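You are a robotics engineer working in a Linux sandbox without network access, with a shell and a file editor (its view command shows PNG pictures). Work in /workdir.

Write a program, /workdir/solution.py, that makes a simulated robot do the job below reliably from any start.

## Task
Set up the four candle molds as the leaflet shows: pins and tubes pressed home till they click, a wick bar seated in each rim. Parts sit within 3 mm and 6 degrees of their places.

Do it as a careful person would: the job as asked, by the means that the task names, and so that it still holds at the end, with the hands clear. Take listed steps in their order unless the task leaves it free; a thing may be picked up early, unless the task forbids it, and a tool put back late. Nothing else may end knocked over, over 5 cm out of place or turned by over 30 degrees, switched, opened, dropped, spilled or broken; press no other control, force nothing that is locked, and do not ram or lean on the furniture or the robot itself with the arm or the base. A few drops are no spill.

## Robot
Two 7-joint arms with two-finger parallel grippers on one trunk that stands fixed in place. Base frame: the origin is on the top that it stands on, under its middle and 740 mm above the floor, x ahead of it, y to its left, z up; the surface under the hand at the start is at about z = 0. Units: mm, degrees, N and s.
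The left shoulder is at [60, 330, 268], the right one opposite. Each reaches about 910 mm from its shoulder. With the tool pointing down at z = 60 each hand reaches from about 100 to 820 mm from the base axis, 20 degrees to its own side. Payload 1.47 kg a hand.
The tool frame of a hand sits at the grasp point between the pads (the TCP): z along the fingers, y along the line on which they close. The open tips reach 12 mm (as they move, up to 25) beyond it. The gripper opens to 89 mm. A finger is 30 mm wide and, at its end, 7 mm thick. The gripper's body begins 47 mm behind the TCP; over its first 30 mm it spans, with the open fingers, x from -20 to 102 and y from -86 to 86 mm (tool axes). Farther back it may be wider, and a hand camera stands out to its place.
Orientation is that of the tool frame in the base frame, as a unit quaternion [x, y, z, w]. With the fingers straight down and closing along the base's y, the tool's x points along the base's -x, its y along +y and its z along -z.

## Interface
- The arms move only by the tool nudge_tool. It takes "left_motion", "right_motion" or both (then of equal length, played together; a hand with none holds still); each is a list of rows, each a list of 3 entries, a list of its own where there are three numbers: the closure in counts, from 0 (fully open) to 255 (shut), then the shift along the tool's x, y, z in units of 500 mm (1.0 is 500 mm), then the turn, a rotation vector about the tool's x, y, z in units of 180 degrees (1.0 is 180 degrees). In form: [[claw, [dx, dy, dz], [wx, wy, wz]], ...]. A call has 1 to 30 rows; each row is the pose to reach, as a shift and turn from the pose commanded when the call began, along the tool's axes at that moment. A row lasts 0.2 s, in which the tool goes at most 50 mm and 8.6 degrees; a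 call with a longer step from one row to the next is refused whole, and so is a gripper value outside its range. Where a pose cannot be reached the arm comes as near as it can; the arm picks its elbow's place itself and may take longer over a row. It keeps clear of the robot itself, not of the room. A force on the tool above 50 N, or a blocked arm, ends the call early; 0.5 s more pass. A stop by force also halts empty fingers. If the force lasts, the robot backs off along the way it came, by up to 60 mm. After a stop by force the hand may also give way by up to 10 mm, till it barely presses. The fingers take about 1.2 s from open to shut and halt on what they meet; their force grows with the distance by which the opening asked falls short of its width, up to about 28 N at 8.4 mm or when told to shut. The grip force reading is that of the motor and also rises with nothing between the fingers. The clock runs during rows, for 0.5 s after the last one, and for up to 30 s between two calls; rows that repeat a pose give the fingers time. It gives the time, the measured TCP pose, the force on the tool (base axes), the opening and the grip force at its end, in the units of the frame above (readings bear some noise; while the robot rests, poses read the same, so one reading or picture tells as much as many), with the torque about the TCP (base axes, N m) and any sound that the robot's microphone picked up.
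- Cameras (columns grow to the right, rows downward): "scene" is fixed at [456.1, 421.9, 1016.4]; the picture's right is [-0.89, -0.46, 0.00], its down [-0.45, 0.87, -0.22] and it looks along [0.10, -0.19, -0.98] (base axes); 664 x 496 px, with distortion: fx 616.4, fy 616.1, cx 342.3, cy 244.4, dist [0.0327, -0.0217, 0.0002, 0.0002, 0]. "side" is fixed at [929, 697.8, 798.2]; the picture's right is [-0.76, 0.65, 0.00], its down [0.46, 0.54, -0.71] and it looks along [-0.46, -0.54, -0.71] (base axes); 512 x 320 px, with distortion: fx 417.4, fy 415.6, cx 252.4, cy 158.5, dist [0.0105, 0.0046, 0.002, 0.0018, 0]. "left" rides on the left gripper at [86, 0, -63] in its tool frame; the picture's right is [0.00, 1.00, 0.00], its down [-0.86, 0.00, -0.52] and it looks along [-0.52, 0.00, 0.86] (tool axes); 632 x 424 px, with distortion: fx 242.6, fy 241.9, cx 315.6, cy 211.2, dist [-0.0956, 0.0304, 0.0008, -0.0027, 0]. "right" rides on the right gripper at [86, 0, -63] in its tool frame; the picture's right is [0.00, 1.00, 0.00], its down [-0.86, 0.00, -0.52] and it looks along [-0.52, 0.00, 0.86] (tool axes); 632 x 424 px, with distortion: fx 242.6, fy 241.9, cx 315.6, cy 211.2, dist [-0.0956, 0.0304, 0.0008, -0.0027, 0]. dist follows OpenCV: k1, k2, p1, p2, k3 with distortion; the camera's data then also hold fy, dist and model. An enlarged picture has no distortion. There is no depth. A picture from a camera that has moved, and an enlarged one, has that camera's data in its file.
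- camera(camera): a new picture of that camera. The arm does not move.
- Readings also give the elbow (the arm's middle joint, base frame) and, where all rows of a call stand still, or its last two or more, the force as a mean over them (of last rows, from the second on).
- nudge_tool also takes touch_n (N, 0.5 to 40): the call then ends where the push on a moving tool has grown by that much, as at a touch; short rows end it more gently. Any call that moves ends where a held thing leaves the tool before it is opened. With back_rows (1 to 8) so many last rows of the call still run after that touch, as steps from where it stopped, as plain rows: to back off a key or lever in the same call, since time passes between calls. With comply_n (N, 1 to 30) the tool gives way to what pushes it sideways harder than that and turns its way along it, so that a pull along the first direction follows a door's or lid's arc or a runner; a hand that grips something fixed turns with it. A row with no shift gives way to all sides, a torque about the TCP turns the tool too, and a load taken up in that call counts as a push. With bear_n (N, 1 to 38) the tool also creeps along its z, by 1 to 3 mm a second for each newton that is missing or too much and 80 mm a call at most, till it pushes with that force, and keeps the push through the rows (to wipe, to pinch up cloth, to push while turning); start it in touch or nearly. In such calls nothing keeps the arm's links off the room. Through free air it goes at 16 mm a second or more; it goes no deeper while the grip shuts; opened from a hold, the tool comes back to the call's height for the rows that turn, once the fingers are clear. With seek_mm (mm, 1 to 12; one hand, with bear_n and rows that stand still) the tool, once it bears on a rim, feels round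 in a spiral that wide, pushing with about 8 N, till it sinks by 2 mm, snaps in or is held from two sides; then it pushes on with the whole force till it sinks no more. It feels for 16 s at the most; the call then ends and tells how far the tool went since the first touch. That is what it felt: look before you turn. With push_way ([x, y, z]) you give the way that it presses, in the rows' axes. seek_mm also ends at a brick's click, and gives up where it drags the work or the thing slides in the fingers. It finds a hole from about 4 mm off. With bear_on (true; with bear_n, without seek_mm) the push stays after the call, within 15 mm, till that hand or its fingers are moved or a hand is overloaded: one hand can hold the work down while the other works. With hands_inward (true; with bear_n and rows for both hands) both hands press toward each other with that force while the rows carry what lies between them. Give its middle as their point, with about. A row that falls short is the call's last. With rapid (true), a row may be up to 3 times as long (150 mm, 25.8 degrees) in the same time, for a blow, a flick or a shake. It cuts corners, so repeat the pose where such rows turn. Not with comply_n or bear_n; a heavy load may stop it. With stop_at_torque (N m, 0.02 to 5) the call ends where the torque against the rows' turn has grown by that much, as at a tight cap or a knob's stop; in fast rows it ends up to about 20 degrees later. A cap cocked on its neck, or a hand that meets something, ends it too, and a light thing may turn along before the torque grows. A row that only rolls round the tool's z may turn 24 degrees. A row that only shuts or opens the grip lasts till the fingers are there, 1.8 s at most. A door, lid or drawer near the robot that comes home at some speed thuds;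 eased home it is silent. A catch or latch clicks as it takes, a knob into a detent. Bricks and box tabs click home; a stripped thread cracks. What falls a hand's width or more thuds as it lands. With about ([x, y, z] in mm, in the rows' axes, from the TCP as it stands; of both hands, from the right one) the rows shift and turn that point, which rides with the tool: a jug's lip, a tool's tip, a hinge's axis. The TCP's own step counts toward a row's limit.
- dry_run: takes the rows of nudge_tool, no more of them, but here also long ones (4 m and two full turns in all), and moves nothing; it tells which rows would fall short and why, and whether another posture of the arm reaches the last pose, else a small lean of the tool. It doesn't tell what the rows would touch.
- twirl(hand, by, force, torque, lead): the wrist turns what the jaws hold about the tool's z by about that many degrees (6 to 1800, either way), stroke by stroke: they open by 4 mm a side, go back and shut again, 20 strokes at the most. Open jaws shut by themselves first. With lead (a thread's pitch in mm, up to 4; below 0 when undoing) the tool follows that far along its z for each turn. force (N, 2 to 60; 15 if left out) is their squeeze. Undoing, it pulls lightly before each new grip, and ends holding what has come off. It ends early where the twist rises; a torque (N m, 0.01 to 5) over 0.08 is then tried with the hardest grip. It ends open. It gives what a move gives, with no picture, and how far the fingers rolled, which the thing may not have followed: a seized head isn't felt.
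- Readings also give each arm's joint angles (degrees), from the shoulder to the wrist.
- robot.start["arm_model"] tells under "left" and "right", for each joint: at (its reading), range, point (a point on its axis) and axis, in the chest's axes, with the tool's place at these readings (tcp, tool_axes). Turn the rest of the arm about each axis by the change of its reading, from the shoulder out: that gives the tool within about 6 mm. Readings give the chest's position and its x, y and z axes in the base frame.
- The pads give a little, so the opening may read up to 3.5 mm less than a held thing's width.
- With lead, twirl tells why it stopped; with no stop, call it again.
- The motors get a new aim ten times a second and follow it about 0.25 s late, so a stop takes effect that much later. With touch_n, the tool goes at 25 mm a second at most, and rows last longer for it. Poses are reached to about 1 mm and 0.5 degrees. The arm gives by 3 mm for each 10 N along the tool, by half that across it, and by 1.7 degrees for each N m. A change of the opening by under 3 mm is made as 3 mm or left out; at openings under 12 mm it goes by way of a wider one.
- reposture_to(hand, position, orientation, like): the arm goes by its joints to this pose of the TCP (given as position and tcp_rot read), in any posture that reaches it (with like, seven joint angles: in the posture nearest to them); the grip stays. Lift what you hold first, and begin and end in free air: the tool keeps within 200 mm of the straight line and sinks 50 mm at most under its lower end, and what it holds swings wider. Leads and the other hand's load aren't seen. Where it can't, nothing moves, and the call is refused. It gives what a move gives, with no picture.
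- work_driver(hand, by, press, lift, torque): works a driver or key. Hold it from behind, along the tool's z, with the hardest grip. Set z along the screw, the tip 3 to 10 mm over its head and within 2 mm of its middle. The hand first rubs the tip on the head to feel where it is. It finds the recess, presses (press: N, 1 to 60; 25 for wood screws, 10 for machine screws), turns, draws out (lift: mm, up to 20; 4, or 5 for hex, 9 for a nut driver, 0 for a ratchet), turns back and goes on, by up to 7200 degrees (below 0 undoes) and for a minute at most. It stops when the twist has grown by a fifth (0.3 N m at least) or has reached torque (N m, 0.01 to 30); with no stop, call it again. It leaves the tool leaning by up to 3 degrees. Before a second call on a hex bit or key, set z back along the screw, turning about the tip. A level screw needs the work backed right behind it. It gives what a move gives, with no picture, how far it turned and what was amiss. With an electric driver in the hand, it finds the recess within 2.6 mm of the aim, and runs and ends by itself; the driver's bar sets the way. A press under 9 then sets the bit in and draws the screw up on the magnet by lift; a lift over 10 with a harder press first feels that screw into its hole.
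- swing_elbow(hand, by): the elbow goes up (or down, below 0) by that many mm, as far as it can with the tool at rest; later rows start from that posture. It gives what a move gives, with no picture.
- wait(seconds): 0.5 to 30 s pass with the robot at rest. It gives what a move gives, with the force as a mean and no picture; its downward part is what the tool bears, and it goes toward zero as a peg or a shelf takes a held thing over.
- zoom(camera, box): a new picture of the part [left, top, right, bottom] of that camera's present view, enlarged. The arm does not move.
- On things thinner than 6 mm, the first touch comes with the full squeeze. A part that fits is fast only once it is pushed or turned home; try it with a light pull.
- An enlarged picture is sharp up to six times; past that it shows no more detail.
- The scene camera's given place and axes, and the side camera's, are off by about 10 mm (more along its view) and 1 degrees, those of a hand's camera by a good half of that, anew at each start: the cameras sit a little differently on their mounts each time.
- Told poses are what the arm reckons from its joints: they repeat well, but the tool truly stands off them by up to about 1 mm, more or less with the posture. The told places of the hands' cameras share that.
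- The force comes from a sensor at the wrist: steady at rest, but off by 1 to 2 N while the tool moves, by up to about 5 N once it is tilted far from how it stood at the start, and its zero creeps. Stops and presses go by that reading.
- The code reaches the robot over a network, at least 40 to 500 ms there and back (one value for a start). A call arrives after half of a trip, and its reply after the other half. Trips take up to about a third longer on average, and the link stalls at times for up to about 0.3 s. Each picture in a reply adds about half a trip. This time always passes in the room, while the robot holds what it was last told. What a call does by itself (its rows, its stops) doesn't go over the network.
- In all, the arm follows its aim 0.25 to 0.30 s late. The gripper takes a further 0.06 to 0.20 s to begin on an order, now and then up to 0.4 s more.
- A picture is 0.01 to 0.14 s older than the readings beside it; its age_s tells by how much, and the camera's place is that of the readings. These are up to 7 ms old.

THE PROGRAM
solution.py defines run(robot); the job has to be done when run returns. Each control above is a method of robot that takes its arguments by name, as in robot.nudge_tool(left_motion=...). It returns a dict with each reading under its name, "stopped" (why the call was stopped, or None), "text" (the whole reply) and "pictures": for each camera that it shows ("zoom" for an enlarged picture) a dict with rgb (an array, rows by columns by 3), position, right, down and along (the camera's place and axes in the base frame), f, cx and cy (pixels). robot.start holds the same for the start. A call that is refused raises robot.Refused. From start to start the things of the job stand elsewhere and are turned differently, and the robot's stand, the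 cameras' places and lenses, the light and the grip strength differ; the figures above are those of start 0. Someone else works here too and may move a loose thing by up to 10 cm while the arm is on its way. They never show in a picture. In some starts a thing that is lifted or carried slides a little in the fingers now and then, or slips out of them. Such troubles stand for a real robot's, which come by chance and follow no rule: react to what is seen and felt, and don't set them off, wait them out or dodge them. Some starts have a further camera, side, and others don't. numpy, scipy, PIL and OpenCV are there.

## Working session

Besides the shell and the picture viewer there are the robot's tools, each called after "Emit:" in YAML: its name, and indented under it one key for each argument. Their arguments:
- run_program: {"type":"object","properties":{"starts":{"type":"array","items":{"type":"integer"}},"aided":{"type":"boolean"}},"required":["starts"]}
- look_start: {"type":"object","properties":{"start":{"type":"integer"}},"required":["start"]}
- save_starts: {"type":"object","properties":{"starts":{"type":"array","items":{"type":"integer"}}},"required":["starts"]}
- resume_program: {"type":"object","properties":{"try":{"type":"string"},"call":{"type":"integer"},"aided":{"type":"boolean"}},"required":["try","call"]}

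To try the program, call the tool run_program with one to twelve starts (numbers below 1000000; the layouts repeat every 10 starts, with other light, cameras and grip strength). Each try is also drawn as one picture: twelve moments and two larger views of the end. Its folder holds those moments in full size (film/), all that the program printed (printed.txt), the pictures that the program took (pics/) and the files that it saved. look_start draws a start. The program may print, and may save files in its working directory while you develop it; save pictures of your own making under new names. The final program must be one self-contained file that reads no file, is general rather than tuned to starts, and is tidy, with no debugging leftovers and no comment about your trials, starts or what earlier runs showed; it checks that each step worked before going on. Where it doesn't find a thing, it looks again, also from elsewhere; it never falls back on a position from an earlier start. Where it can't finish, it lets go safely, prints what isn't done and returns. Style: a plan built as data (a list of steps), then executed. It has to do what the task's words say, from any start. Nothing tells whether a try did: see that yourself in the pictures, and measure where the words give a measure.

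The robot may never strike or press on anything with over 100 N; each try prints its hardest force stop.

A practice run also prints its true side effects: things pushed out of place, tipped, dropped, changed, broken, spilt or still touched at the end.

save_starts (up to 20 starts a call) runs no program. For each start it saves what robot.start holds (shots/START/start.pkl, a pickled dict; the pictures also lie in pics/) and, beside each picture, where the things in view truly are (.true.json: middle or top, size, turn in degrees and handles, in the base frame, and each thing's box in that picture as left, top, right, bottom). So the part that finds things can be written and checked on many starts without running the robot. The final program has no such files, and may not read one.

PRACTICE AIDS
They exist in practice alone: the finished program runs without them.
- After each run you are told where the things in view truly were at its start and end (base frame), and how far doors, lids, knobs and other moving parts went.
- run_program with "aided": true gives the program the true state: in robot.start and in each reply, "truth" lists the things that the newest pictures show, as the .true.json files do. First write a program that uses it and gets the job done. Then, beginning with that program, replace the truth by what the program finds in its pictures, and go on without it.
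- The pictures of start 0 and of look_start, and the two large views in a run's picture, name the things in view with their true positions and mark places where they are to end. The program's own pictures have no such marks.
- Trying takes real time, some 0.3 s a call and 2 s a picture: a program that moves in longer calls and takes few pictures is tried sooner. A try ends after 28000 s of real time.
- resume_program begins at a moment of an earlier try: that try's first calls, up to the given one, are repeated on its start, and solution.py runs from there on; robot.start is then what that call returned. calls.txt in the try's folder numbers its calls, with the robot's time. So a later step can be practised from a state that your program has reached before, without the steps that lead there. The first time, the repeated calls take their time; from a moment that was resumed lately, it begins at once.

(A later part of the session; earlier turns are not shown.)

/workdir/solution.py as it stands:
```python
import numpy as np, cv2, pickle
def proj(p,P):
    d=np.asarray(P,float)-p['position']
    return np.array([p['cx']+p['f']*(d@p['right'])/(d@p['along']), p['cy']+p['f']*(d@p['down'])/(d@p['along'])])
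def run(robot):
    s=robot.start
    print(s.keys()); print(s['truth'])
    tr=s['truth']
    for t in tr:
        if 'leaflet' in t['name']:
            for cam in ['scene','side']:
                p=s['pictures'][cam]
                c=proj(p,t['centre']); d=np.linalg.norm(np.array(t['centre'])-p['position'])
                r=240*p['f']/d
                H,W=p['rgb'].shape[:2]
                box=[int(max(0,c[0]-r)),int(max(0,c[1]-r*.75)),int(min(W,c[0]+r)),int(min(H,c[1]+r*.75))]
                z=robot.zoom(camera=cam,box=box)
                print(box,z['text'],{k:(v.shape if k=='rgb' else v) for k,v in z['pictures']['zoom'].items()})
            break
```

Emit:
run_program:
  starts: [1,3,7]
  aided: true

```text
start 1: the program ran to its end; ended at 1 s after 2 calls; force stops 0; side effects: none; picture: runs/003_start1/film.png
truly, at the start (base frame, mm): wick bar middle [344.0, -186.0, 15.0], turned -153.0 degrees; wick bar middle [453.0, 100.0, 15.0], turned 9.0 degrees; wick bar middle [547.0, -23.0, 15.0], turned 112.0 degrees; wick bar middle [257.0, -26.0, 9.0], turned -114.0 degrees; wick pin middle [391.0, -153.0, 66.0], turned 135.0 degrees; short mold tube middle [789.0, -328.0, 31.0], turned 42.0 degrees; wick pin middle [363.0, -125.0, 66.0], turned 135.0 degrees; tall mold tube middle [711.0, -565.0, 31.0], turned -70.0 degrees; wick pin middle [335.0, -97.0, 66.0], turned 135.0 degrees; tall mold tube middle [646.0, -498.0, 31.0], turned 6.0 degrees; wick pin middle [306.0, -68.0, 66.0], turned 135.0 degrees; short mold tube middle [851.0, -378.0, 31.0], turned 135.0 degrees; candle mold leaflet middle [395.0, -515.0, 133.0], turned 133.0 degrees; work board middle [602.0, -246.0, 17.0], turned 135.0 degrees; mold rack middle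 [567.0, -282.0, 22.0], turned 135.0 degrees
truly, at the end (base frame, mm): wick bar middle [344.0, -186.0, 15.0], turned -153.0 degrees; wick bar middle [453.0, 100.0, 15.0], turned 9.0 degrees; wick bar middle [547.0, -23.0, 15.0], turned 112.0 degrees; wick bar middle [257.0, -26.0, 9.0], turned -114.0 degrees; wick pin middle [391.0, -153.0, 66.0], turned 135.0 degrees; short mold tube middle [789.0, -328.0, 31.0], turned 42.0 degrees; wick pin middle [363.0, -125.0, 66.0], turned 135.0 degrees; tall mold tube middle [711.0, -565.0, 31.0], turned -70.0 degrees; wick pin middle [335.0, -97.0, 66.0], turned 135.0 degrees; tall mold tube middle [646.0, -498.0, 31.0], turned 6.0 degrees; wick pin middle [306.0, -68.0, 66.0], turned 135.0 degrees; short mold tube middle [851.0, -378.0, 31.0], turned 135.0 degrees; candle mold leaflet middle [395.0, -515.0, 133.0], turned 133.0 degrees; work board middle [602.0, -246.0, 17.0], turned 135.0 degrees; mold rack middle [567.0, -282.0, 22.0], turned 135.0 degrees
0, 14.0], 'yaw': 9.0, 'tilt': 0, 'foot_top_z': [8.0, 22.0]}, {'name': 'wick bar', 'centre': [547.0, -23.0, 15.0], 'size': [56.0, 18.0, 14.0], 'yaw': 112.0, 'tilt': 0, 'foot_top_z': [8.0, 22.0]}, {'name': 'wick bar', 'centre': [257.0, -26.0, 9.0], 'size': [56.0, 18.0, 14.0], 'yaw': -114.0, 'tilt': 90, 'foot_top_z': [0.0, 18.0]}, {'name': 'wick pin', 'centre': [391.0, -153.0, 66.0], 'size': [4.0, 4.0, 115.0], 'yaw': 135.0, 'tilt': 1, 'foot_top_z': [8.0, 123.0]}, {'name': 'short mold tube', 'centre': [789.0, -328.0, 31.0], 'size': [47.0, 46.0, 60.0], 'yaw': 42.0, 'tilt': 90, 'foot_top_z': [8.0, 54.0]}, {'name': 'wick pin', 'centre': [363.0, -125.0, 66.0], 'size': [4.0, 4.0, 115.0], 'yaw': 135.0, 'tilt': 1, 'foot_top_z': [8.0, 123.0]}, {'name': 'tall mold tube', 'centre':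 [711.0, -565.0, 31.0], 'size': [47.0, 46.0, 90.0], 'yaw': -70.0, 'tilt': 90, 'foot_top_z': [8.0, 54.0]}, {'name': 'wick pin', 'centre': [335.0, -97.0, 66.0], 'size': [4.0, 4.0, 115.0], 'yaw': 135.0, 'tilt': 1, 'foot_top_z': [8.0, 123.0]}, {'name': 'tall mold tube', 'centre': [646.0, -498.0, 31.0], 'size': [47.0, 46.0, 90.0], 'yaw': 6.0, 'tilt': 90, 'foot_top_z': [8.0, 54.0]}, {'name': 'wick pin', 'centre': [306.0, -68.0, 66.0], 'size': [4.0, 4.0, 115.0], 'yaw': 135.0, 'tilt': 1, 'foot_top_z': [8.0, 123.0]}, {'name': 'short mold tube', 'centre': [851.0, -378.0, 31.0], 'size': [47.0, 46.0, 60.0], 'yaw': 135.0, 'tilt': 90, 'foot_top_z': [8.0, 54.0]}, {'name': 'candle mold leaflet', 'centre': [395.0, -515.0, 133.0], 'size': [420.0, 193.0, 265.0], 'yaw': 133.0, 'tilt': 0, 'foot_top_z': [0.0, 265.0]}, {'name': 'work board', 'centre': [602.0, -246.0, 17.0], 'size': [760.0, 300.0, 34.0], 'yaw': 135.0, 'tilt': 0, 'foot_top_z': [0.0, 34.0]}, {'name': 'mold rack', 'centre': [567.0, -282.0, 22.0], 'size': [320.0, 90.0, 28.0], 'yaw': 135.0, 'tilt': 0, 'foot_top_z': [8.0, 36.0]}]
[35, 55, 299, 253] 2.52 times; it has an f, cx and cy of its own {'position': array([ 855.1, -244.8, 1002.7]), 'right': array([0.0664, 0.9978, 0.    ]), 'down': array([ 0.9502, -0.0632, -0.3052]), 'along': array([-0.3046,  0.0203, -0.9523]), 'f': 1415.4, 'cx': 771.1, 'cy': 476.3, 'age_s': 0.038, 'rgb': (498, 664, 3)}
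[90, 64, 241, 177] 2.82 times; it has an f, cx and cy of its own {'position': array([1484.5, -340.2,  957.2]), 'right': array([0.0868, 0.9962, 0.    ]), 'down': array([ 0.6738, -0.0587, -0.7366]), 'along': array([-0.7338,  0.0639, -0.6764]), 'f': 1216.4, 'cx': 500.9, 'cy': 267.7, 'age_s': 0.046, 'rgb': (320, 512, 3)}

start 3: the program ran to its end; ended at 1 s after 2 calls; force stops 0; side effects: none; picture: runs/003_start3/film.png
truly, at the start (base frame, mm): wick bar middle [433.0, -262.0, 15.0], turned 133.0 degrees; wick bar middle [385.0, -98.0, 15.0], turned 132.0 degrees; wick bar middle [344.0, -196.0, 15.0], turned 157.0 degrees; wick bar middle [641.0, -151.0, 15.0], turned -88.0 degrees; wick pin middle [391.0, -153.0, 66.0], turned 135.0 degrees; short mold tube middle [816.0, -424.0, 31.0], turned -35.0 degrees; wick pin middle [363.0, -125.0, 66.0], turned 135.0 degrees; tall mold tube middle [919.0, -318.0, 28.0], turned -70.0 degrees; wick pin middle [335.0, -97.0, 66.0], turned 135.0 degrees; tall mold tube middle [718.0, -551.0, 31.0], turned 178.0 degrees; wick pin middle [306.0, -68.0, 66.0], turned 135.0 degrees; short mold tube middle [832.0, -265.0, 31.0], turned 149.0 degrees; candle mold leaflet middle [408.0, -528.0, 133.0], turned 146.0 degrees; work board middle [602.0, -246.0, 17.0], turned 135.0 degrees; mold rack middle [567.0, -282.0, 22.0], turned 135.0 degrees
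truly, at the end (base frame, mm): wick bar middle [433.0, -262.0, 15.0], turned 133.0 degrees; wick bar middle [385.0, -98.0, 15.0], turned 132.0 degrees; wick bar middle [344.0, -196.0, 15.0], turned 157.0 degrees; wick bar middle [641.0, -151.0, 15.0], turned -88.0 degrees; wick pin middle [391.0, -153.0, 66.0], turned 135.0 degrees; short mold tube middle [816.0, -424.0, 31.0], turned -35.0 degrees; wick pin middle [363.0, -125.0, 66.0], turned 135.0 degrees; tall mold tube middle [919.0, -318.0, 28.0], turned -70.0 degrees; wick pin middle [335.0, -97.0, 66.0], turned 135.0 degrees; tall mold tube middle [718.0, -551.0, 31.0], turned 178.0 degrees; wick pin middle [306.0, -68.0, 66.0], turned 135.0 degrees; short mold tube middle [832.0, -265.0, 31.0], turned 149.0 degrees; candle mold leaflet middle [408.0, -528.0, 133.0], turned 146.0 degrees; work board middle [602.0, -246.0, 17.0], turned 135.0 degrees; mold rack middle [567.0, -282.0, 22.0], turned 135.0 degrees
 'yaw': 132.0, 'tilt': 0, 'foot_top_z': [8.0, 22.0]}, {'name': 'wick bar', 'centre': [344.0, -196.0, 15.0], 'size': [56.0, 18.0, 14.0], 'yaw': 157.0, 'tilt': 0, 'foot_top_z': [8.0, 22.0]}, {'name': 'wick bar', 'centre': [641.0, -151.0, 15.0], 'size': [56.0, 18.0, 14.0], 'yaw': -88.0, 'tilt': 0, 'foot_top_z': [8.0, 22.0]}, {'name': 'wick pin', 'centre': [391.0, -153.0, 66.0], 'size': [4.0, 4.0, 115.0], 'yaw': 135.0, 'tilt': 1, 'foot_top_z': [8.0, 123.0]}, {'name': 'short mold tube', 'centre': [816.0, -424.0, 31.0], 'size': [47.0, 46.0, 60.0], 'yaw': -35.0, 'tilt': 90, 'foot_top_z': [8.0, 54.0]}, {'name': 'wick pin', 'centre': [363.0, -125.0, 66.0], 'size': [4.0, 4.0, 115.0], 'yaw': 135.0, 'tilt': 1, 'foot_top_z': [8.0, 123.0]}, {'name': 'tall mold tube', 'centre': [919.0, -318.0, 28.0], 'size': [47.0, 46.0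, 90.0], 'yaw': -70.0, 'tilt': 82, 'foot_top_z': [-3.0, 58.0]}, {'name': 'wick pin', 'centre': [335.0, -97.0, 66.0], 'size': [4.0, 4.0, 115.0], 'yaw': 135.0, 'tilt': 1, 'foot_top_z': [8.0, 123.0]}, {'name': 'tall mold tube', 'centre': [718.0, -551.0, 31.0], 'size': [47.0, 46.0, 90.0], 'yaw': 178.0, 'tilt': 90, 'foot_top_z': [8.0, 54.0]}, {'name': 'wick pin', 'centre': [306.0, -68.0, 66.0], 'size': [4.0, 4.0, 115.0], 'yaw': 135.0, 'tilt': 1, 'foot_top_z': [8.0, 123.0]}, {'name': 'short mold tube', 'centre': [832.0, -265.0, 31.0], 'size': [47.0, 46.0, 60.0], 'yaw': 149.0, 'tilt': 90, 'foot_top_z': [8.0, 54.0]}, {'name': 'candle mold leaflet', 'centre': [408.0, -528.0, 133.0], 'size': [420.0, 193.0, 265.0], 'yaw': 146.0, 'tilt': 0, 'foot_top_z': [0.0, 265.0]}, {'name': 'work board', 'centre': [602.0, -246.0, 17.0], 'size': [760.0, 300.0, 34.0], 'yaw': 135.0, 'tilt': 0, 'foot_top_z': [0.0, 34.0]}, {'name': 'mold rack', 'centre': [567.0, -282.0, 22.0], 'size': [320.0, 90.0, 28.0], 'yaw': 135.0, 'tilt': 0, 'foot_top_z': [8.0, 36.0]}]
[180, 3, 403, 170] 2.99 times; it has an f, cx and cy of its own {'position': array([ 738.4, -115.5, 1019.2]), 'right': array([-0.6445,  0.7646,  0.    ]), 'down': array([ 0.7476,  0.6302, -0.2096]), 'along': array([-0.1602, -0.1351, -0.9778]), 'f': 1430.6, 'cx': 482.9, 'cy': 718.0, 'age_s': 0.025, 'rgb': (498, 664, 3)}
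[51, 70, 209, 189] 2.68 times; it has an f, cx and cy of its own {'position': array([1266.9, -482.9,  669.3]), 'right': array([0.3554, 0.9347, 0.    ]), 'down': array([ 0.5905, -0.2245, -0.7752]), 'along': array([-0.7246,  0.2755, -0.6317]), 'f': 889.3, 'cx': 583.0, 'cy': 238.1, 'age_s': 0.057, 'rgb': (320, 512, 3)}

start 7: the program ran to its end; ended at 1 s after 2 calls; force stops 0; side effects: none; picture: runs/003_start7/film.png
truly, at the start (base frame, mm): wick bar middle [418.0, -26.0, 15.0], turned -65.0 degrees; wick bar middle [423.0, -110.0, 15.0], turned -110.0 degrees; wick bar middle [346.0, -197.0, 15.0], turned 177.0 degrees; wick bar middle [639.0, -56.0, 12.0], turned 83.0 degrees; wick pin middle [391.0, -153.0, 66.0], turned 135.0 degrees; short mold tube middle [930.0, -372.0, 31.0], turned -38.0 degrees; wick pin middle [363.0, -125.0, 66.0], turned 135.0 degrees; tall mold tube middle [761.0, -575.0, 31.0], turned 112.0 degrees; wick pin middle [335.0, -97.0, 66.0], turned 135.0 degrees; tall mold tube middle [648.0, -232.0, 31.0], turned 13.0 degrees; wick pin middle [306.0, -68.0, 66.0], turned 135.0 degrees; short mold tube middle [836.0, -451.0, 31.0], turned -158.0 degrees; candle mold leaflet middle [455.0, -492.0, 133.0], turned 133.0 degrees; mold rack middle [567.0, -282.0, 22.0], turned 135.0 degrees; work board middle [602.0, -246.0, 17.0], turned 135.0 degrees
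truly, at the end (base frame, mm): wick bar middle [418.0, -26.0, 15.0], turned -65.0 degrees; wick bar middle [423.0, -110.0, 15.0], turned -110.0 degrees; wick bar middle [346.0, -197.0, 15.0], turned 177.0 degrees; wick bar middle [639.0, -56.0, 12.0], turned 83.0 degrees; wick pin middle [391.0, -153.0, 66.0], turned 135.0 degrees; short mold tube middle [930.0, -372.0, 31.0], turned -38.0 degrees; wick pin middle [363.0, -125.0, 66.0], turned 135.0 degrees; tall mold tube middle [761.0, -575.0, 31.0], turned 112.0 degrees; wick pin middle [335.0, -97.0, 66.0], turned 135.0 degrees; tall mold tube middle [648.0, -232.0, 31.0], turned 13.0 degrees; wick pin middle [306.0, -68.0, 66.0], turned 135.0 degrees; short mold tube middle [836.0, -451.0, 31.0], turned -158.0 degrees; candle mold leaflet middle [455.0, -492.0, 133.0], turned 133.0 degrees; mold rack middle [567.0, -282.0, 22.0], turned 135.0 degrees; work board middle [602.0, -246.0, 17.0], turned 135.0 degrees
'yaw': -110.0, 'tilt': 0, 'foot_top_z': [8.0, 22.0]}, {'name': 'wick bar', 'centre': [346.0, -197.0, 15.0], 'size': [56.0, 18.0, 14.0], 'yaw': 177.0, 'tilt': 0, 'foot_top_z': [8.0, 22.0]}, {'name': 'wick bar', 'centre': [639.0, -56.0, 12.0], 'size': [56.0, 18.0, 14.0], 'yaw': 83.0, 'tilt': 18, 'foot_top_z': [-3.0, 27.0]}, {'name': 'wick pin', 'centre': [391.0, -153.0, 66.0], 'size': [4.0, 4.0, 115.0], 'yaw': 135.0, 'tilt': 1, 'foot_top_z': [8.0, 123.0]}, {'name': 'short mold tube', 'centre': [930.0, -372.0, 31.0], 'size': [47.0, 46.0, 60.0], 'yaw': -38.0, 'tilt': 90, 'foot_top_z': [8.0, 54.0]}, {'name': 'wick pin', 'centre': [363.0, -125.0, 66.0], 'size': [4.0, 4.0, 115.0], 'yaw': 135.0, 'tilt': 1, 'foot_top_z': [8.0, 123.0]}, {'name': 'tall mold tube', 'centre': [761.0, -575.0, 31.0], 'size': [47.0, 46.0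, 90.0], 'yaw': 112.0, 'tilt': 90, 'foot_top_z': [8.0, 54.0]}, {'name': 'wick pin', 'centre': [335.0, -97.0, 66.0], 'size': [4.0, 4.0, 115.0], 'yaw': 135.0, 'tilt': 1, 'foot_top_z': [8.0, 123.0]}, {'name': 'tall mold tube', 'centre': [648.0, -232.0, 31.0], 'size': [47.0, 46.0, 90.0], 'yaw': 13.0, 'tilt': 90, 'foot_top_z': [8.0, 54.0]}, {'name': 'wick pin', 'centre': [306.0, -68.0, 66.0], 'size': [4.0, 4.0, 115.0], 'yaw': 135.0, 'tilt': 1, 'foot_top_z': [8.0, 123.0]}, {'name': 'short mold tube', 'centre': [836.0, -451.0, 31.0], 'size': [47.0, 46.0, 60.0], 'yaw': -158.0, 'tilt': 90, 'foot_top_z': [8.0, 54.0]}, {'name': 'candle mold leaflet', 'centre': [455.0, -492.0, 133.0], 'size': [420.0, 193.0, 265.0], 'yaw': 133.0, 'tilt': 0, 'foot_top_z': [0.0, 265.0]}, {'name': 'mold rack', 'centre': [567.0, -282.0, 22.0], 'size': [320.0, 90.0, 28.0], 'yaw': 135.0, 'tilt': 0, 'foot_top_z': [8.0, 36.0]}, {'name': 'work board', 'centre': [602.0, -246.0, 17.0], 'size': [760.0, 300.0, 34.0], 'yaw': 135.0, 'tilt': 0, 'foot_top_z': [0.0, 34.0]}]
[163, 2, 396, 177] 2.86 times; it has an f, cx and cy of its own {'position': array([ 887.4,  -28.6, 1072.3]), 'right': array([-0.5854,  0.8107,  0.    ]), 'down': array([ 0.7718,  0.5573, -0.3061]), 'along': array([-0.2482, -0.1792, -0.952 ]), 'f': 1570.9, 'cx': 510.6, 'cy': 689.4, 'age_s': 0.022, 'rgb': (498, 664, 3)}
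[58, 62, 227, 189] 2.50 times; it has an f, cx and cy of its own {'position': array([1475.7, -393.1,  626. ]), 'right': array([0.1966, 0.9805, 0.    ]), 'down': array([ 0.5099, -0.1022, -0.8541]), 'along': array([-0.8374,  0.1679, -0.5201]), 'f': 1005.2, 'cx': 531.3, 'cy': 243.1, 'age_s': 0.033, 'rgb': (320, 512, 3)}
```

```bash
cd /workdir; ls runs/003_start1 runs/003_start1/pics; cat runs/003_start1/calls.txt; python3 -c "
from PIL import Image
import glob
fs=[sorted(glob.glob(f'runs/003_start{i}/pics/*zoom*.png'))[0] for i in (1,3,7)]
o=Image.new('RGB',(664*3,498))
for i,f in enumerate(fs): o.paste(Image.open(f),(664*i,0))
o.save('dev/a.png')"
```

```text
runs/003_start1:
calls.txt
film
film.png
pics
printed.txt
solution.py

runs/003_start1/pics:
000_left.json
000_left.png
000_right.json
000_right.png
000_scene.json
000_scene.png
000_side.json
000_side.png
001_zoom.json
001_zoom.png
002_zoom.json
002_zoom.png
1 0.2 s zoom
2 0.6 s zoom
```

View /workdir/dev/a.png

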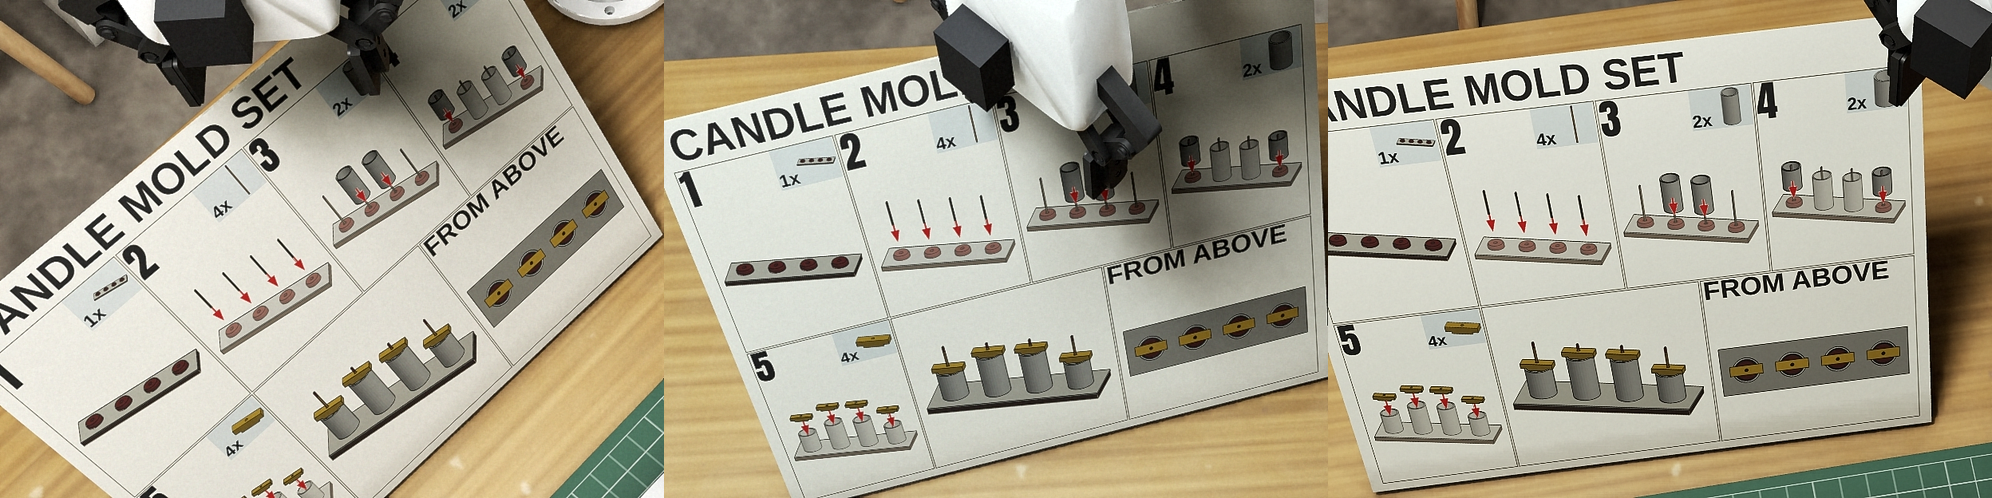

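```bash
cd /workdir; cat > dev/lf.py <<'E'
import pickle, json, numpy as np, cv2, glob
from PIL import Image
out=[]
for i in [0,10,2,12,4,14,5,15,6,16,8,18,9,19]:
    s=pickle.load(open(f'shots/{i}/start.pkl','rb'))
    for cam in ['scene','side']:
        t=[t for t in json.load(open(f'shots/{i}/pics/000_{cam}.true.json'))['things'] if 'leaflet' in t['name']][0]
        p=s['pictures'][cam]
        a=np.radians(t['yaw']); u=np.array([np.cos(a),np.sin(a),0]); n=np.array([np.sin(a),-np.cos(a),0])
        c=np.array(t['centre'])
        bot=c+n*96; bot[2]=0; top=c-n*30; top[2]=265
        P=np.array([top-u*210,top+u*210,bot+u*210,bot-u*210])
        d=P-p['position']; uv=np.c_[p['cx']+p['f']*(d@p['right'])/(d@p['along']), p['cy']+p['f']*(d@p['down'])/(d@p['along'])]
        H=cv2.getPerspectiveTransform(uv.astype('f4'),np.array([[0,0],[330,0],[330,230],[0,230]],'f4'))
        if cam=='scene' or i in(0,10,2,12):
            im=cv2.warpPerspective(p['rgb'],H,(330,230),flags=cv2.INTER_CUBIC); cv2.putText(im,str(i),(5,20),0,.7,(255,0,0),2); out.append(im)
Image.fromarray(np.vstack([np.hstack(out[k:k+6]) for k in (0,6,12)])).save('dev/a.png')
E
python3 dev/lf.py
```

```text
(no output)
```

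View /workdir/dev/a.png

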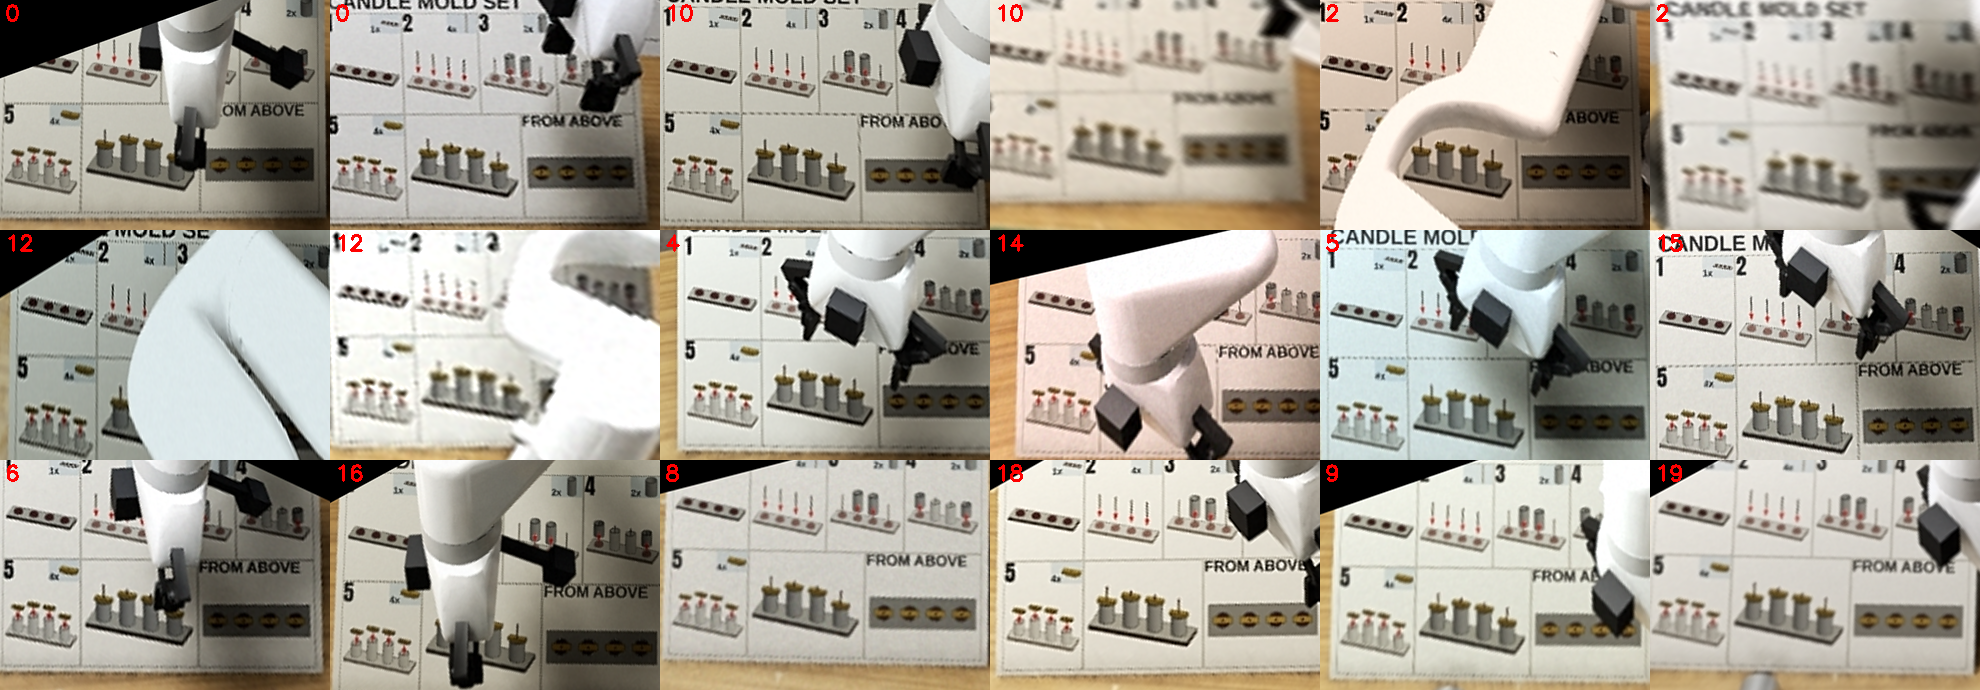

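```bash
cd /workdir; cat > dev/base.py <<'E'
import numpy as np, cv2, pickle, json
from scipy.spatial.transform import Rotation as Rot
LOG=open('log.txt','w')
def log(*a):
    print(*a,file=LOG); LOG.flush()
def proj(p,P):
    d=np.asarray(P,float)-p['position']
    x=(d@p['right'])/(d@p['along']); y=(d@p['down'])/(d@p['along'])
    if 'dist' in p:
        k1,k2,p1,p2,k3=p['dist']; r=x*x+y*y; g=1+k1*r+k2*r*r
        x,y=x*g+2*p1*x*y+p2*(r+2*x*x), y*g+p1*(r+2*y*y)+2*p2*x*y
    return np.array([p['cx']+p['f']*x, p['cy']+p.get('fy',p['f'])*y])
def down(yaw=0,tilt=0):
    return Rot.from_euler('z',yaw,degrees=True).as_matrix()@np.diag([-1.,1,-1])@Rot.from_euler('y',tilt,degrees=True).as_matrix()
class B:
    def __init__(s,robot):
        s.r=robot; s.last=robot.start; s.claw={'left':0,'right':0}; s.pics=dict(robot.start['pictures'])
    def pose(s,h): return np.array(s.last[h+'_position']),Rot.from_quat(s.last[h+'_tcp_rot']).as_matrix()
    def do(s,name,**k):
        o=getattr(s.r,name)(**k)
        if 'left_position' in o: s.last=o
        s.pics.update(o.get('pictures',{}))
        log('##',name,{a:b for a,b in k.items() if 'motion' not in a},list(o.get('pictures',{})),'\n',o['text'] if name!='zoom' else '')
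        return o
    def move(s,h,p,R=None,claw=None,step=40,**k):
        p0,R0=s.pose(h)
        if R is None:R=R0
        if claw is not None:s.claw[h]=claw
        d=R0.T@(np.array(p,float)-p0); w=Rot.from_matrix(R0.T@R).as_rotvec(degrees=True)
        n=int(max(1,np.ceil(np.linalg.norm(d)/step),np.ceil(np.linalg.norm(w)/8)))
        rows=[[s.claw[h],(d*i/n/500).tolist(),(w*i/n/180).tolist()] for i in range(1,n+1)]
        return s.do('nudge_tool',**{h+'_motion':rows},**k)
    def grip(s,h,c):
        s.claw[h]=c
        return s.do('nudge_tool',**{h+'_motion':[[c,[0,0,0],[0,0,0]]]})
    def zoomat(s,cam,P,r,fresh=True):
        if fresh: s.do('camera',camera=cam)
        p=s.pics[cam]; c=proj(p,P); H,W=p['rgb'].shape[:2]
        rr=r*p['f']/((np.array(P)-p['position'])@p['along'])
        box=[int(max(0,c[0]-rr)),int(max(0,c[1]-rr*H/W)),int(min(W,c[0]+rr)),int(min(H,c[1]+rr*H/W))]
        return s.do('zoom',camera=cam,box=box)['pictures']['zoom']
E
cat dev/base.py > solution.py; cat >> solution.py <<'E'
def run(robot):
    b=B(robot)
    b.move('left',[420,300,120],down(0))
    b.zoomat('left',[351,257,15],50)
    b.zoomat('left',[410,373,9],50,False)
    b.zoomat('left',[487,287,31],70,False)
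    b.move('left',[470,180,100],down(0))
    b.zoomat('left',[440,152,36],50)
    b.move('left',[470,200,120],down(-90,20))
    b.zoomat('left',[440,152,36],50)
    b.move('left',[320,200,170],down(-90,30))
    b.zoomat('left',[295,118,70],110)
    b.zoomat('left',[295,118,120],25,False)
    b.zoomat('left',[295,118,34],25,False)
    b.move('left',[600,280,150],down(-45,0))
    b.zoomat('side',[600,280,250],260)
    b.zoomat('scene',[600,280,200],160)
    b.grip('left',128)
    b.grip('left',255)
    b.zoomat('side',[600,280,190],140)
E
```

```text
(no output)
```

Emit:
run_program:
  starts: [0]

```text
start 0: the program crashed; ended at 10 s after 15 calls; force stops 0; side effects: none; picture: runs/004_start0/film.png
truly, at the start (base frame, mm): wick bar middle [351.0, 257.0, 15.0], turned 41.0 degrees; wick bar middle [247.0, 325.0, 15.0], turned 56.0 degrees; wick bar middle [410.0, 373.0, 9.0], turned -16.0 degrees; wick bar middle [283.0, 155.0, 15.0], turned -155.0 degrees; wick pin middle [335.0, 118.0, 66.0], turned -180.0 degrees; short mold tube middle [487.0, 287.0, 31.0], turned 106.0 degrees; wick pin middle [295.0, 118.0, 66.0], turned 180.0 degrees; tall mold tube middle [833.0, 58.0, 31.0], turned -90.0 degrees; wick pin middle [255.0, 118.0, 66.0], turned -180.0 degrees; tall mold tube middle [825.0, 187.0, 31.0], turned 20.0 degrees; wick pin middle [215.0, 118.0, 66.0], turned 180.0 degrees; short mold tube middle [708.0, 258.0, 31.0], turned -167.0 degrees; candle mold leaflet middle [544.0, -103.0, 133.0], turned -174.0 degrees; mold rack middle [550.0, 152.0, 22.0], turned 180.0 degrees; work board middle [550.0, 202.0, 17.0], turned 180.0 degrees
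truly, at the end (base frame, mm): wick bar middle [351.0, 257.0, 15.0], turned 41.0 degrees; wick bar middle [247.0, 325.0, 15.0], turned 56.0 degrees; wick bar middle [410.0, 373.0, 9.0], turned -16.0 degrees; wick bar middle [283.0, 155.0, 15.0], turned -155.0 degrees; wick pin middle [335.0, 118.0, 66.0], turned -180.0 degrees; short mold tube middle [487.0, 287.0, 31.0], turned 106.0 degrees; wick pin middle [295.0, 118.0, 66.0], turned 180.0 degrees; tall mold tube middle [833.0, 58.0, 31.0], turned -90.0 degrees; wick pin middle [255.0, 118.0, 66.0], turned -180.0 degrees; tall mold tube middle [825.0, 187.0, 31.0], turned 20.0 degrees; wick pin middle [215.0, 118.0, 66.0], turned 180.0 degrees; short mold tube middle [708.0, 258.0, 31.0], turned -167.0 degrees; work board middle [550.0, 202.0, 17.0], turned 180.0 degrees; mold rack middle [550.0, 152.0, 22.0], turned 180.0 degrees; candle mold leaflet middle [544.0, -103.0, 133.0], turned -174.0 degrees
Traceback (most recent call last):
  File "solution.py", line 54, in run
    b.zoomat('left',[295,118,120],25,False)
    ~~~~~~~~^^^^^^^^^^^^^^^^^^^^^^^^^^^^^^^
  File "solution.py", line 41, in zoomat
    return s.do('zoom',camera=cam,box=box)['pictures']['zoom']
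           ~~~~^^^^^^^^^^^^^^^^^^^^^^^^^^^
  File "solution.py", line 20, in do
    o=getattr(s.r,name)(**k)
Refused: -218 is not a number from 0 to 632
```

```bash
cd /workdir; ls runs/004_start0 runs/004_start0/pics | grep -v json; head -60 runs/004_start0/log.txt; cat > dev/mont.py <<'E'
import sys
from PIL import Image, ImageDraw
def mont(fs,out='dev/a.png',cols=3,w=632):
    ims=[Image.open(f).convert('RGB') for f in fs]
    ims=[i.resize((w,int(i.height*w/i.width)),Image.LANCZOS) if i.width!=w else i for i in ims]
    h=max(i.height for i in ims); rows=(len(ims)+cols-1)//cols
    o=Image.new('RGB',(w*min(cols,len(ims)),h*rows))
    for k,i in enumerate(ims):
        ImageDraw.Draw(i).text((3,3),fs[k].split('/')[-1],fill=(255,0,255)); o.paste(i,(w*(k%cols),h*(k//cols)))
    o.save(out)
if __name__=='__main__':
    mont(sys.argv[3:],cols=int(sys.argv[1]),w=int(sys.argv[2]))
E
python3 dev/mont.py 3 632 runs/004_start0/pics/*zoom.png
```

```text
runs/004_start0:
calls.txt
film
film.png
log.txt
pics
printed.txt
solution.py

runs/004_start0/pics:
000_left.png
000_right.png
000_scene.png
000_side.png
002_left.png
003_zoom.png
004_zoom.png
005_zoom.png
007_left.png
008_zoom.png
011_left.png
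012_zoom.png
014_left.png
015_zoom.png
## nudge_tool {} [] 
 t: 1.9
left_position: [419.9, 299.7, 120.3]
left_tcp_rot: [0.002, 1.0, 0.002, 0.0]
left_wrist_force: [0.1, -0.1, 0.0]
left_wrist_torque: [0.02, 0.04, 0.0]
left_gripper_width: 88.7
left_finger_force: 0.1
left_joint angles: [-60.2, -25.2, 65.2, 146.7, 30.6, 48.7, 161.2]
left_elbow: [49.1, 215.9, 543.0]
right_position: [491.2, 3.4, 265.2]
right_tcp_rot: [0.0, 1.0, 0.0, 0.0]
right_wrist_force: [-0.1, 0.0, 0.0]
right_wrist_torque: [0.0, -0.01, 0.0]
right_gripper_width: 88.7
right_finger_force: 0.1
right_joint angles: [22.2, 14.0, 17.8, 94.0, -4.4, 72.6, -139.3]
right_elbow: [164.9, -270.1, 539.9]
left joints allow a turn about the tool's z of: [360.0, -30.0]
chest position: [-0.0, 0.0, 267.9]
chest axes: [[1.0, 0.0, 0.0], [0.0, 1.0, 0.0], [0.0, 0.0, 1.0]]
## camera {'camera': 'left'} ['left'] 
 taken
## zoom {'camera': 'left', 'box': [168, 46, 327, 153]} ['zoom'] 
 
## zoom {'camera': 'left', 'box': [343, 136, 472, 222]} ['zoom'] 
 
## zoom {'camera': 'left', 'box': [219, 217, 382, 326]} ['zoom'] 
 
## nudge_tool {} [] 
 t: 4.6
left_position: [470.6, 180.2, 99.9]
left_tcp_rot: [-0.003, 1.0, -0.003, 0.0]
left_wrist_force: [0.1, -0.1, 0.0]
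left_wrist_torque: [0.01, 0.02, 0.01]
left_gripper_width: 88.7
left_finger_force: 0.0
left_joint angles: [-80.4, -35.7, 96.6, 131.0, 45.9, 54.4, 167.2]
left_elbow: [82.0, 148.2, 502.0]
right_position: [491.2, 3.3, 265.2]
right_tcp_rot: [0.0, 1.0, 0.0, 0.0]
right_wrist_force: [0.1, 0.0, 0.0]
right_wrist_torque: [0.0, 0.02, 0.01]
right_gripper_width: 88.7
right_finger_force: 0.1
right_joint angles: [22.2, 14.0, 17.8, 94.0, -4.4, 72.6, -139.3]
right_elbow: [164.9, -270.1, 539.9]
left joints allow a turn about the tool's z of: [360.0, -20.0]
chest position: [-0.0, 0.0, 267.9]
chest axes: [[1.0, -0.0001, 0.0], [0.0001, 1.0, 0.0], [0.0, 0.0, 1.0]]
## camera {'camera': 'left'} ['left'] 
 taken
## zoom {'camera': 'left', 'box': [178, 119, 355, 238]} ['zoom'] 
 
## nudge_tool {} [] 
 t: 8.0
left_position: [469.9, 196.9, 116.1]
left_tcp_rot: [0.594, 0.791, 0.104, -0.107]
left_wrist_force: [0.7, 0.3, -0.6]
left_wrist_torque: [-0.02, 0.12, 0.03]
```

View /workdir/dev/a.png

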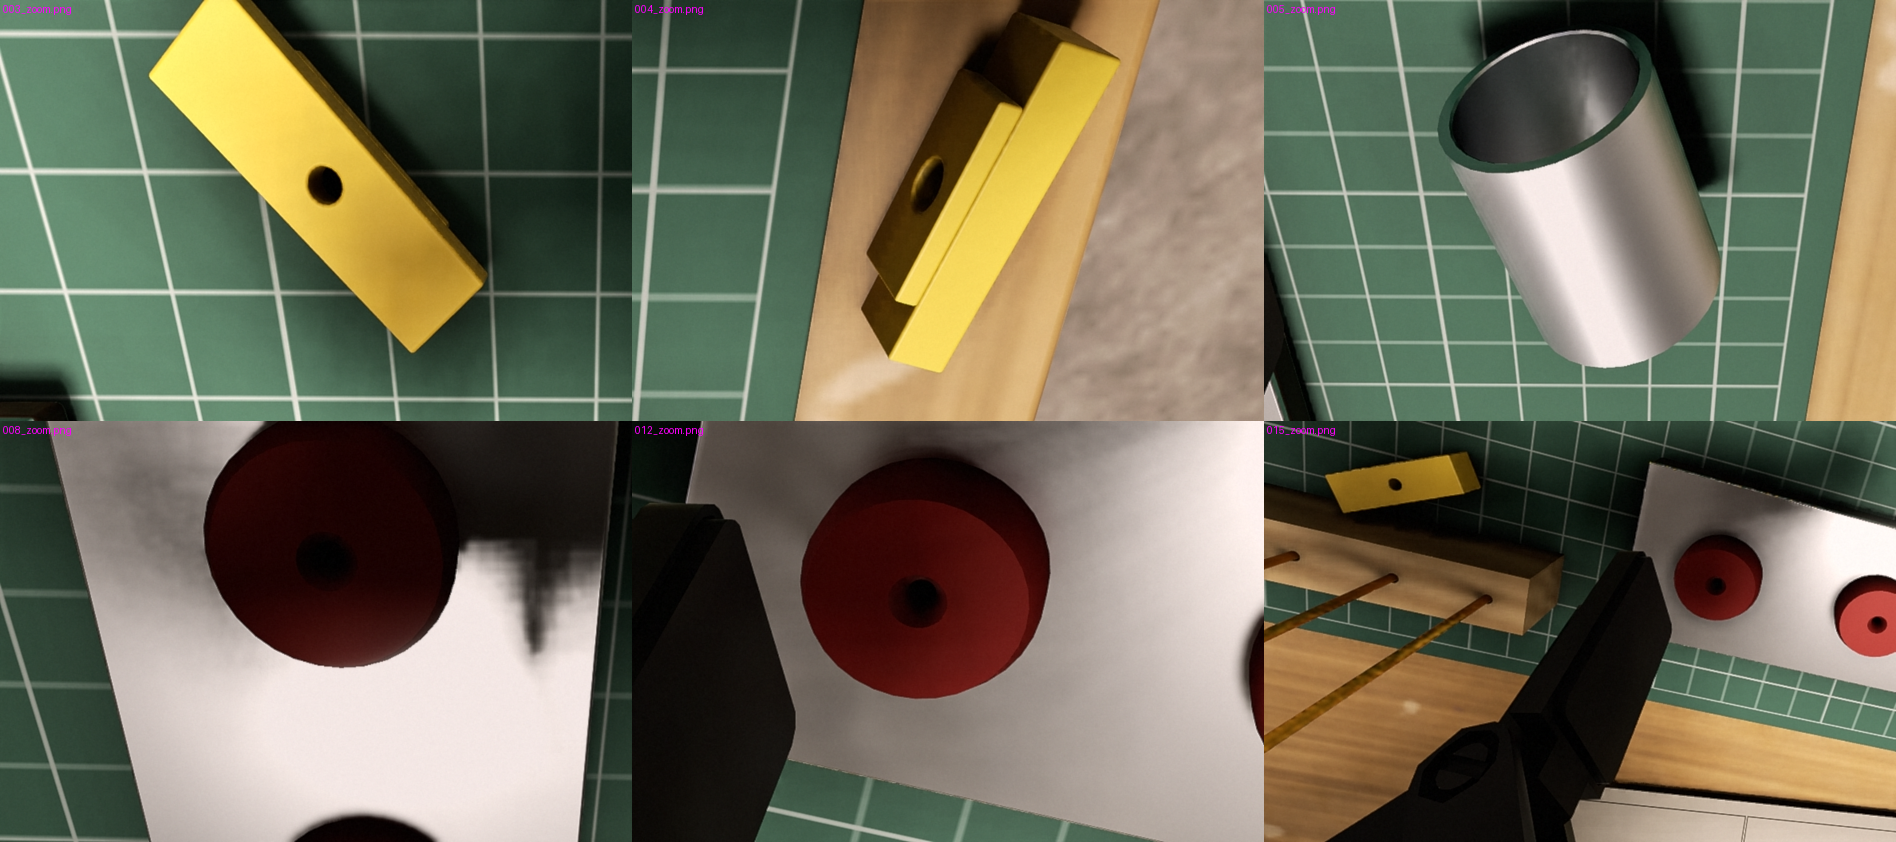

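```bash
cd /workdir; cat > dev/kin0.py <<'E'
import numpy as np, pickle
from scipy.spatial.transform import Rotation as Rot
np.set_printoptions(precision=2,suppress=True,linewidth=150)
def zero_model(m):
    pts=np.array(m['point'],float); ax=np.array(m['axis'],float); ax/=np.linalg.norm(ax,axis=1)[:,None]
    tcp=np.array(m['tcp'],float); T=np.array(m['tool_axes'],float).T
    for j in range(7):
        R=Rot.from_rotvec(-ax[j]*np.radians(m['at'][j])).as_matrix(); c=pts[j].copy()
        pts[j+1:]=(pts[j+1:]-c)@R.T+c; ax[j+1:]=ax[j+1:]@R.T; tcp=R@(tcp-c)+c; T=R@T
    return pts,ax,tcp,T
for i in (0,1,2,5):
    s=pickle.load(open(f'shots/{i}/start.pkl','rb'))
    for h in ('left','right'):
        p,a,t,T=zero_model(s['arm_model'][h])
        print(i,h,p.ravel(),'\n',a.ravel(),t,T.ravel(), s['chest position'], np.array(s[h+'_position'])-s['arm_model'][h]['tcp'])
E
python3 dev/kin0.py
```

```text
0 left [ 60.   330.     0.    60.   330.     0.    60.   330.03 293.05 112.57 330.06 293.06  35.08 329.99 635.56  35.08 329.99 635.56 -40.86 330.08 732.57] 
 [ 0.  0. -1. -0.  1.  0. -0. -0. -1. -0.  1.  0. -0.  0. -1. -0.  1.  0. -0.  0. -1.] [-40.79 330.12 882.37] [-1.  0.  0. -0. -1. -0.  0. -0.  1.] [-0.0, 0.0, 267.9] [  0.    0.2 268. ]
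0 right [  60.   -330.      0.     60.   -330.      0.     59.97 -329.97  293.02  112.46 -330.    293.03   34.97 -330.03  635.59   34.97 -330.03  635.59
  -40.95 -330.    732.61] 
 [ 0.  0.  1.  0.  1.  0.  0. -0.  1.  0.  1.  0.  0. -0.  1. -0.  1. -0.  0. -0.  1.] [ -40.93 -330.08  882.41] [-1.  0.  0. -0. -1. -0.  0. -0.  1.] [-0.0, 0.0, 267.9] [  0.    0.  268.2]
1 left [ 60.   330.     0.    60.   330.     0.    60.03 329.97 293.06 112.51 330.03 293.03  35.01 329.99 635.54  35.01 329.99 635.54 -40.96 329.95 732.48] 
 [ 0.  0. -1. -0.  1.  0. -0.  0. -1. -0.  1. -0.  0.  0. -1. -0.  1. -0.  0. -0. -1.] [-40.91 329.91 882.28] [-1.  0. -0. -0. -1.  0. -0.  0.  1.] [-0.1, 0.1, 268.0] [  0.   -0.2 267.9]
1 right [  60.   -330.      0.     60.   -330.      0.     60.08 -330.    293.    112.5  -329.93  293.03   34.99 -329.97  635.5    34.99 -329.97  635.5
  -41.1  -329.99  732.45] 
 [ 0.  0.  1. -0.  1.  0.  0.  0.  1. -0.  1.  0. -0. -0.  1.  0.  1.  0. -0.  0.  1.] [ -41.16 -330.03  882.25] [-1. -0. -0.  0. -1.  0. -0.  0.  1.] [-0.1, 0.1, 268.0] [ -0.1  -0.1 267.8]
2 left [ 60.   330.     0.    60.   330.     0.    59.99 330.01 293.02 112.5  329.96 293.09  35.02 329.99 635.51  35.02 329.99 635.51 -41.11 329.96 732.51] 
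 [ 0.  0. -1. -0.  1.  0.  0. -0. -1. -0.  1.  0.  0.  0. -1. -0.  1.  0.  0.  0. -1.] [-41.2  329.94 882.31] [-1.  0. -0. -0. -1. -0. -0. -0.  1.] [0.0, 0.1, 268.2] [  0.1  -0.1 268. ]
2 right [  60.   -330.      0.     60.   -330.      0.     59.93 -329.98  292.98  112.43 -330.07  293.01   34.89 -330.02  635.54   34.89 -330.02  635.54
  -41.13 -330.01  732.52] 
 [ 0.  0.  1.  0.  1.  0. -0.  0.  1.  0.  1. -0. -0.  0.  1.  0.  1. -0. -0.  0.  1.] [ -41.23 -330.01  882.32] [-1. -0. -0.  0. -1.  0. -0.  0.  1.] [0.0, 0.1, 268.2] [ -0.1   0.1 268.1]
5 left [ 60.   330.     0.    60.   330.     0.    60.01 330.02 293.06 112.49 329.98 293.    34.9  330.02 635.48  34.9  330.02 635.48 -41.11 329.99 732.55] 
 [ 0.  0. -1.  0.  1.  0.  0. -0. -1.  0.  1. -0.  0. -0. -1.  0.  1. -0.  0. -0. -1.] [-41.06 329.99 882.35] [-1. -0. -0.  0. -1.  0. -0.  0.  1.] [0.1, -0.0, 268.1] [  0.1   0.  268.1]
5 right [  60.   -330.      0.     60.   -330.      0.     60.02 -330.    293.    112.55 -330.03  293.06   35.1  -329.97  635.58   35.1  -329.97  635.58
  -40.84 -330.04  732.56] 
 [ 0.  0.  1.  0.  1.  0.  0. -0.  1.  0.  1.  0.  0. -0.  1.  0.  1.  0.  0. -0.  1.] [ -40.79 -330.13  882.36] [-1. -0.  0.  0. -1. -0.  0. -0.  1.] [0.1, -0.0, 268.1] [  0.    0.1 268. ]
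```

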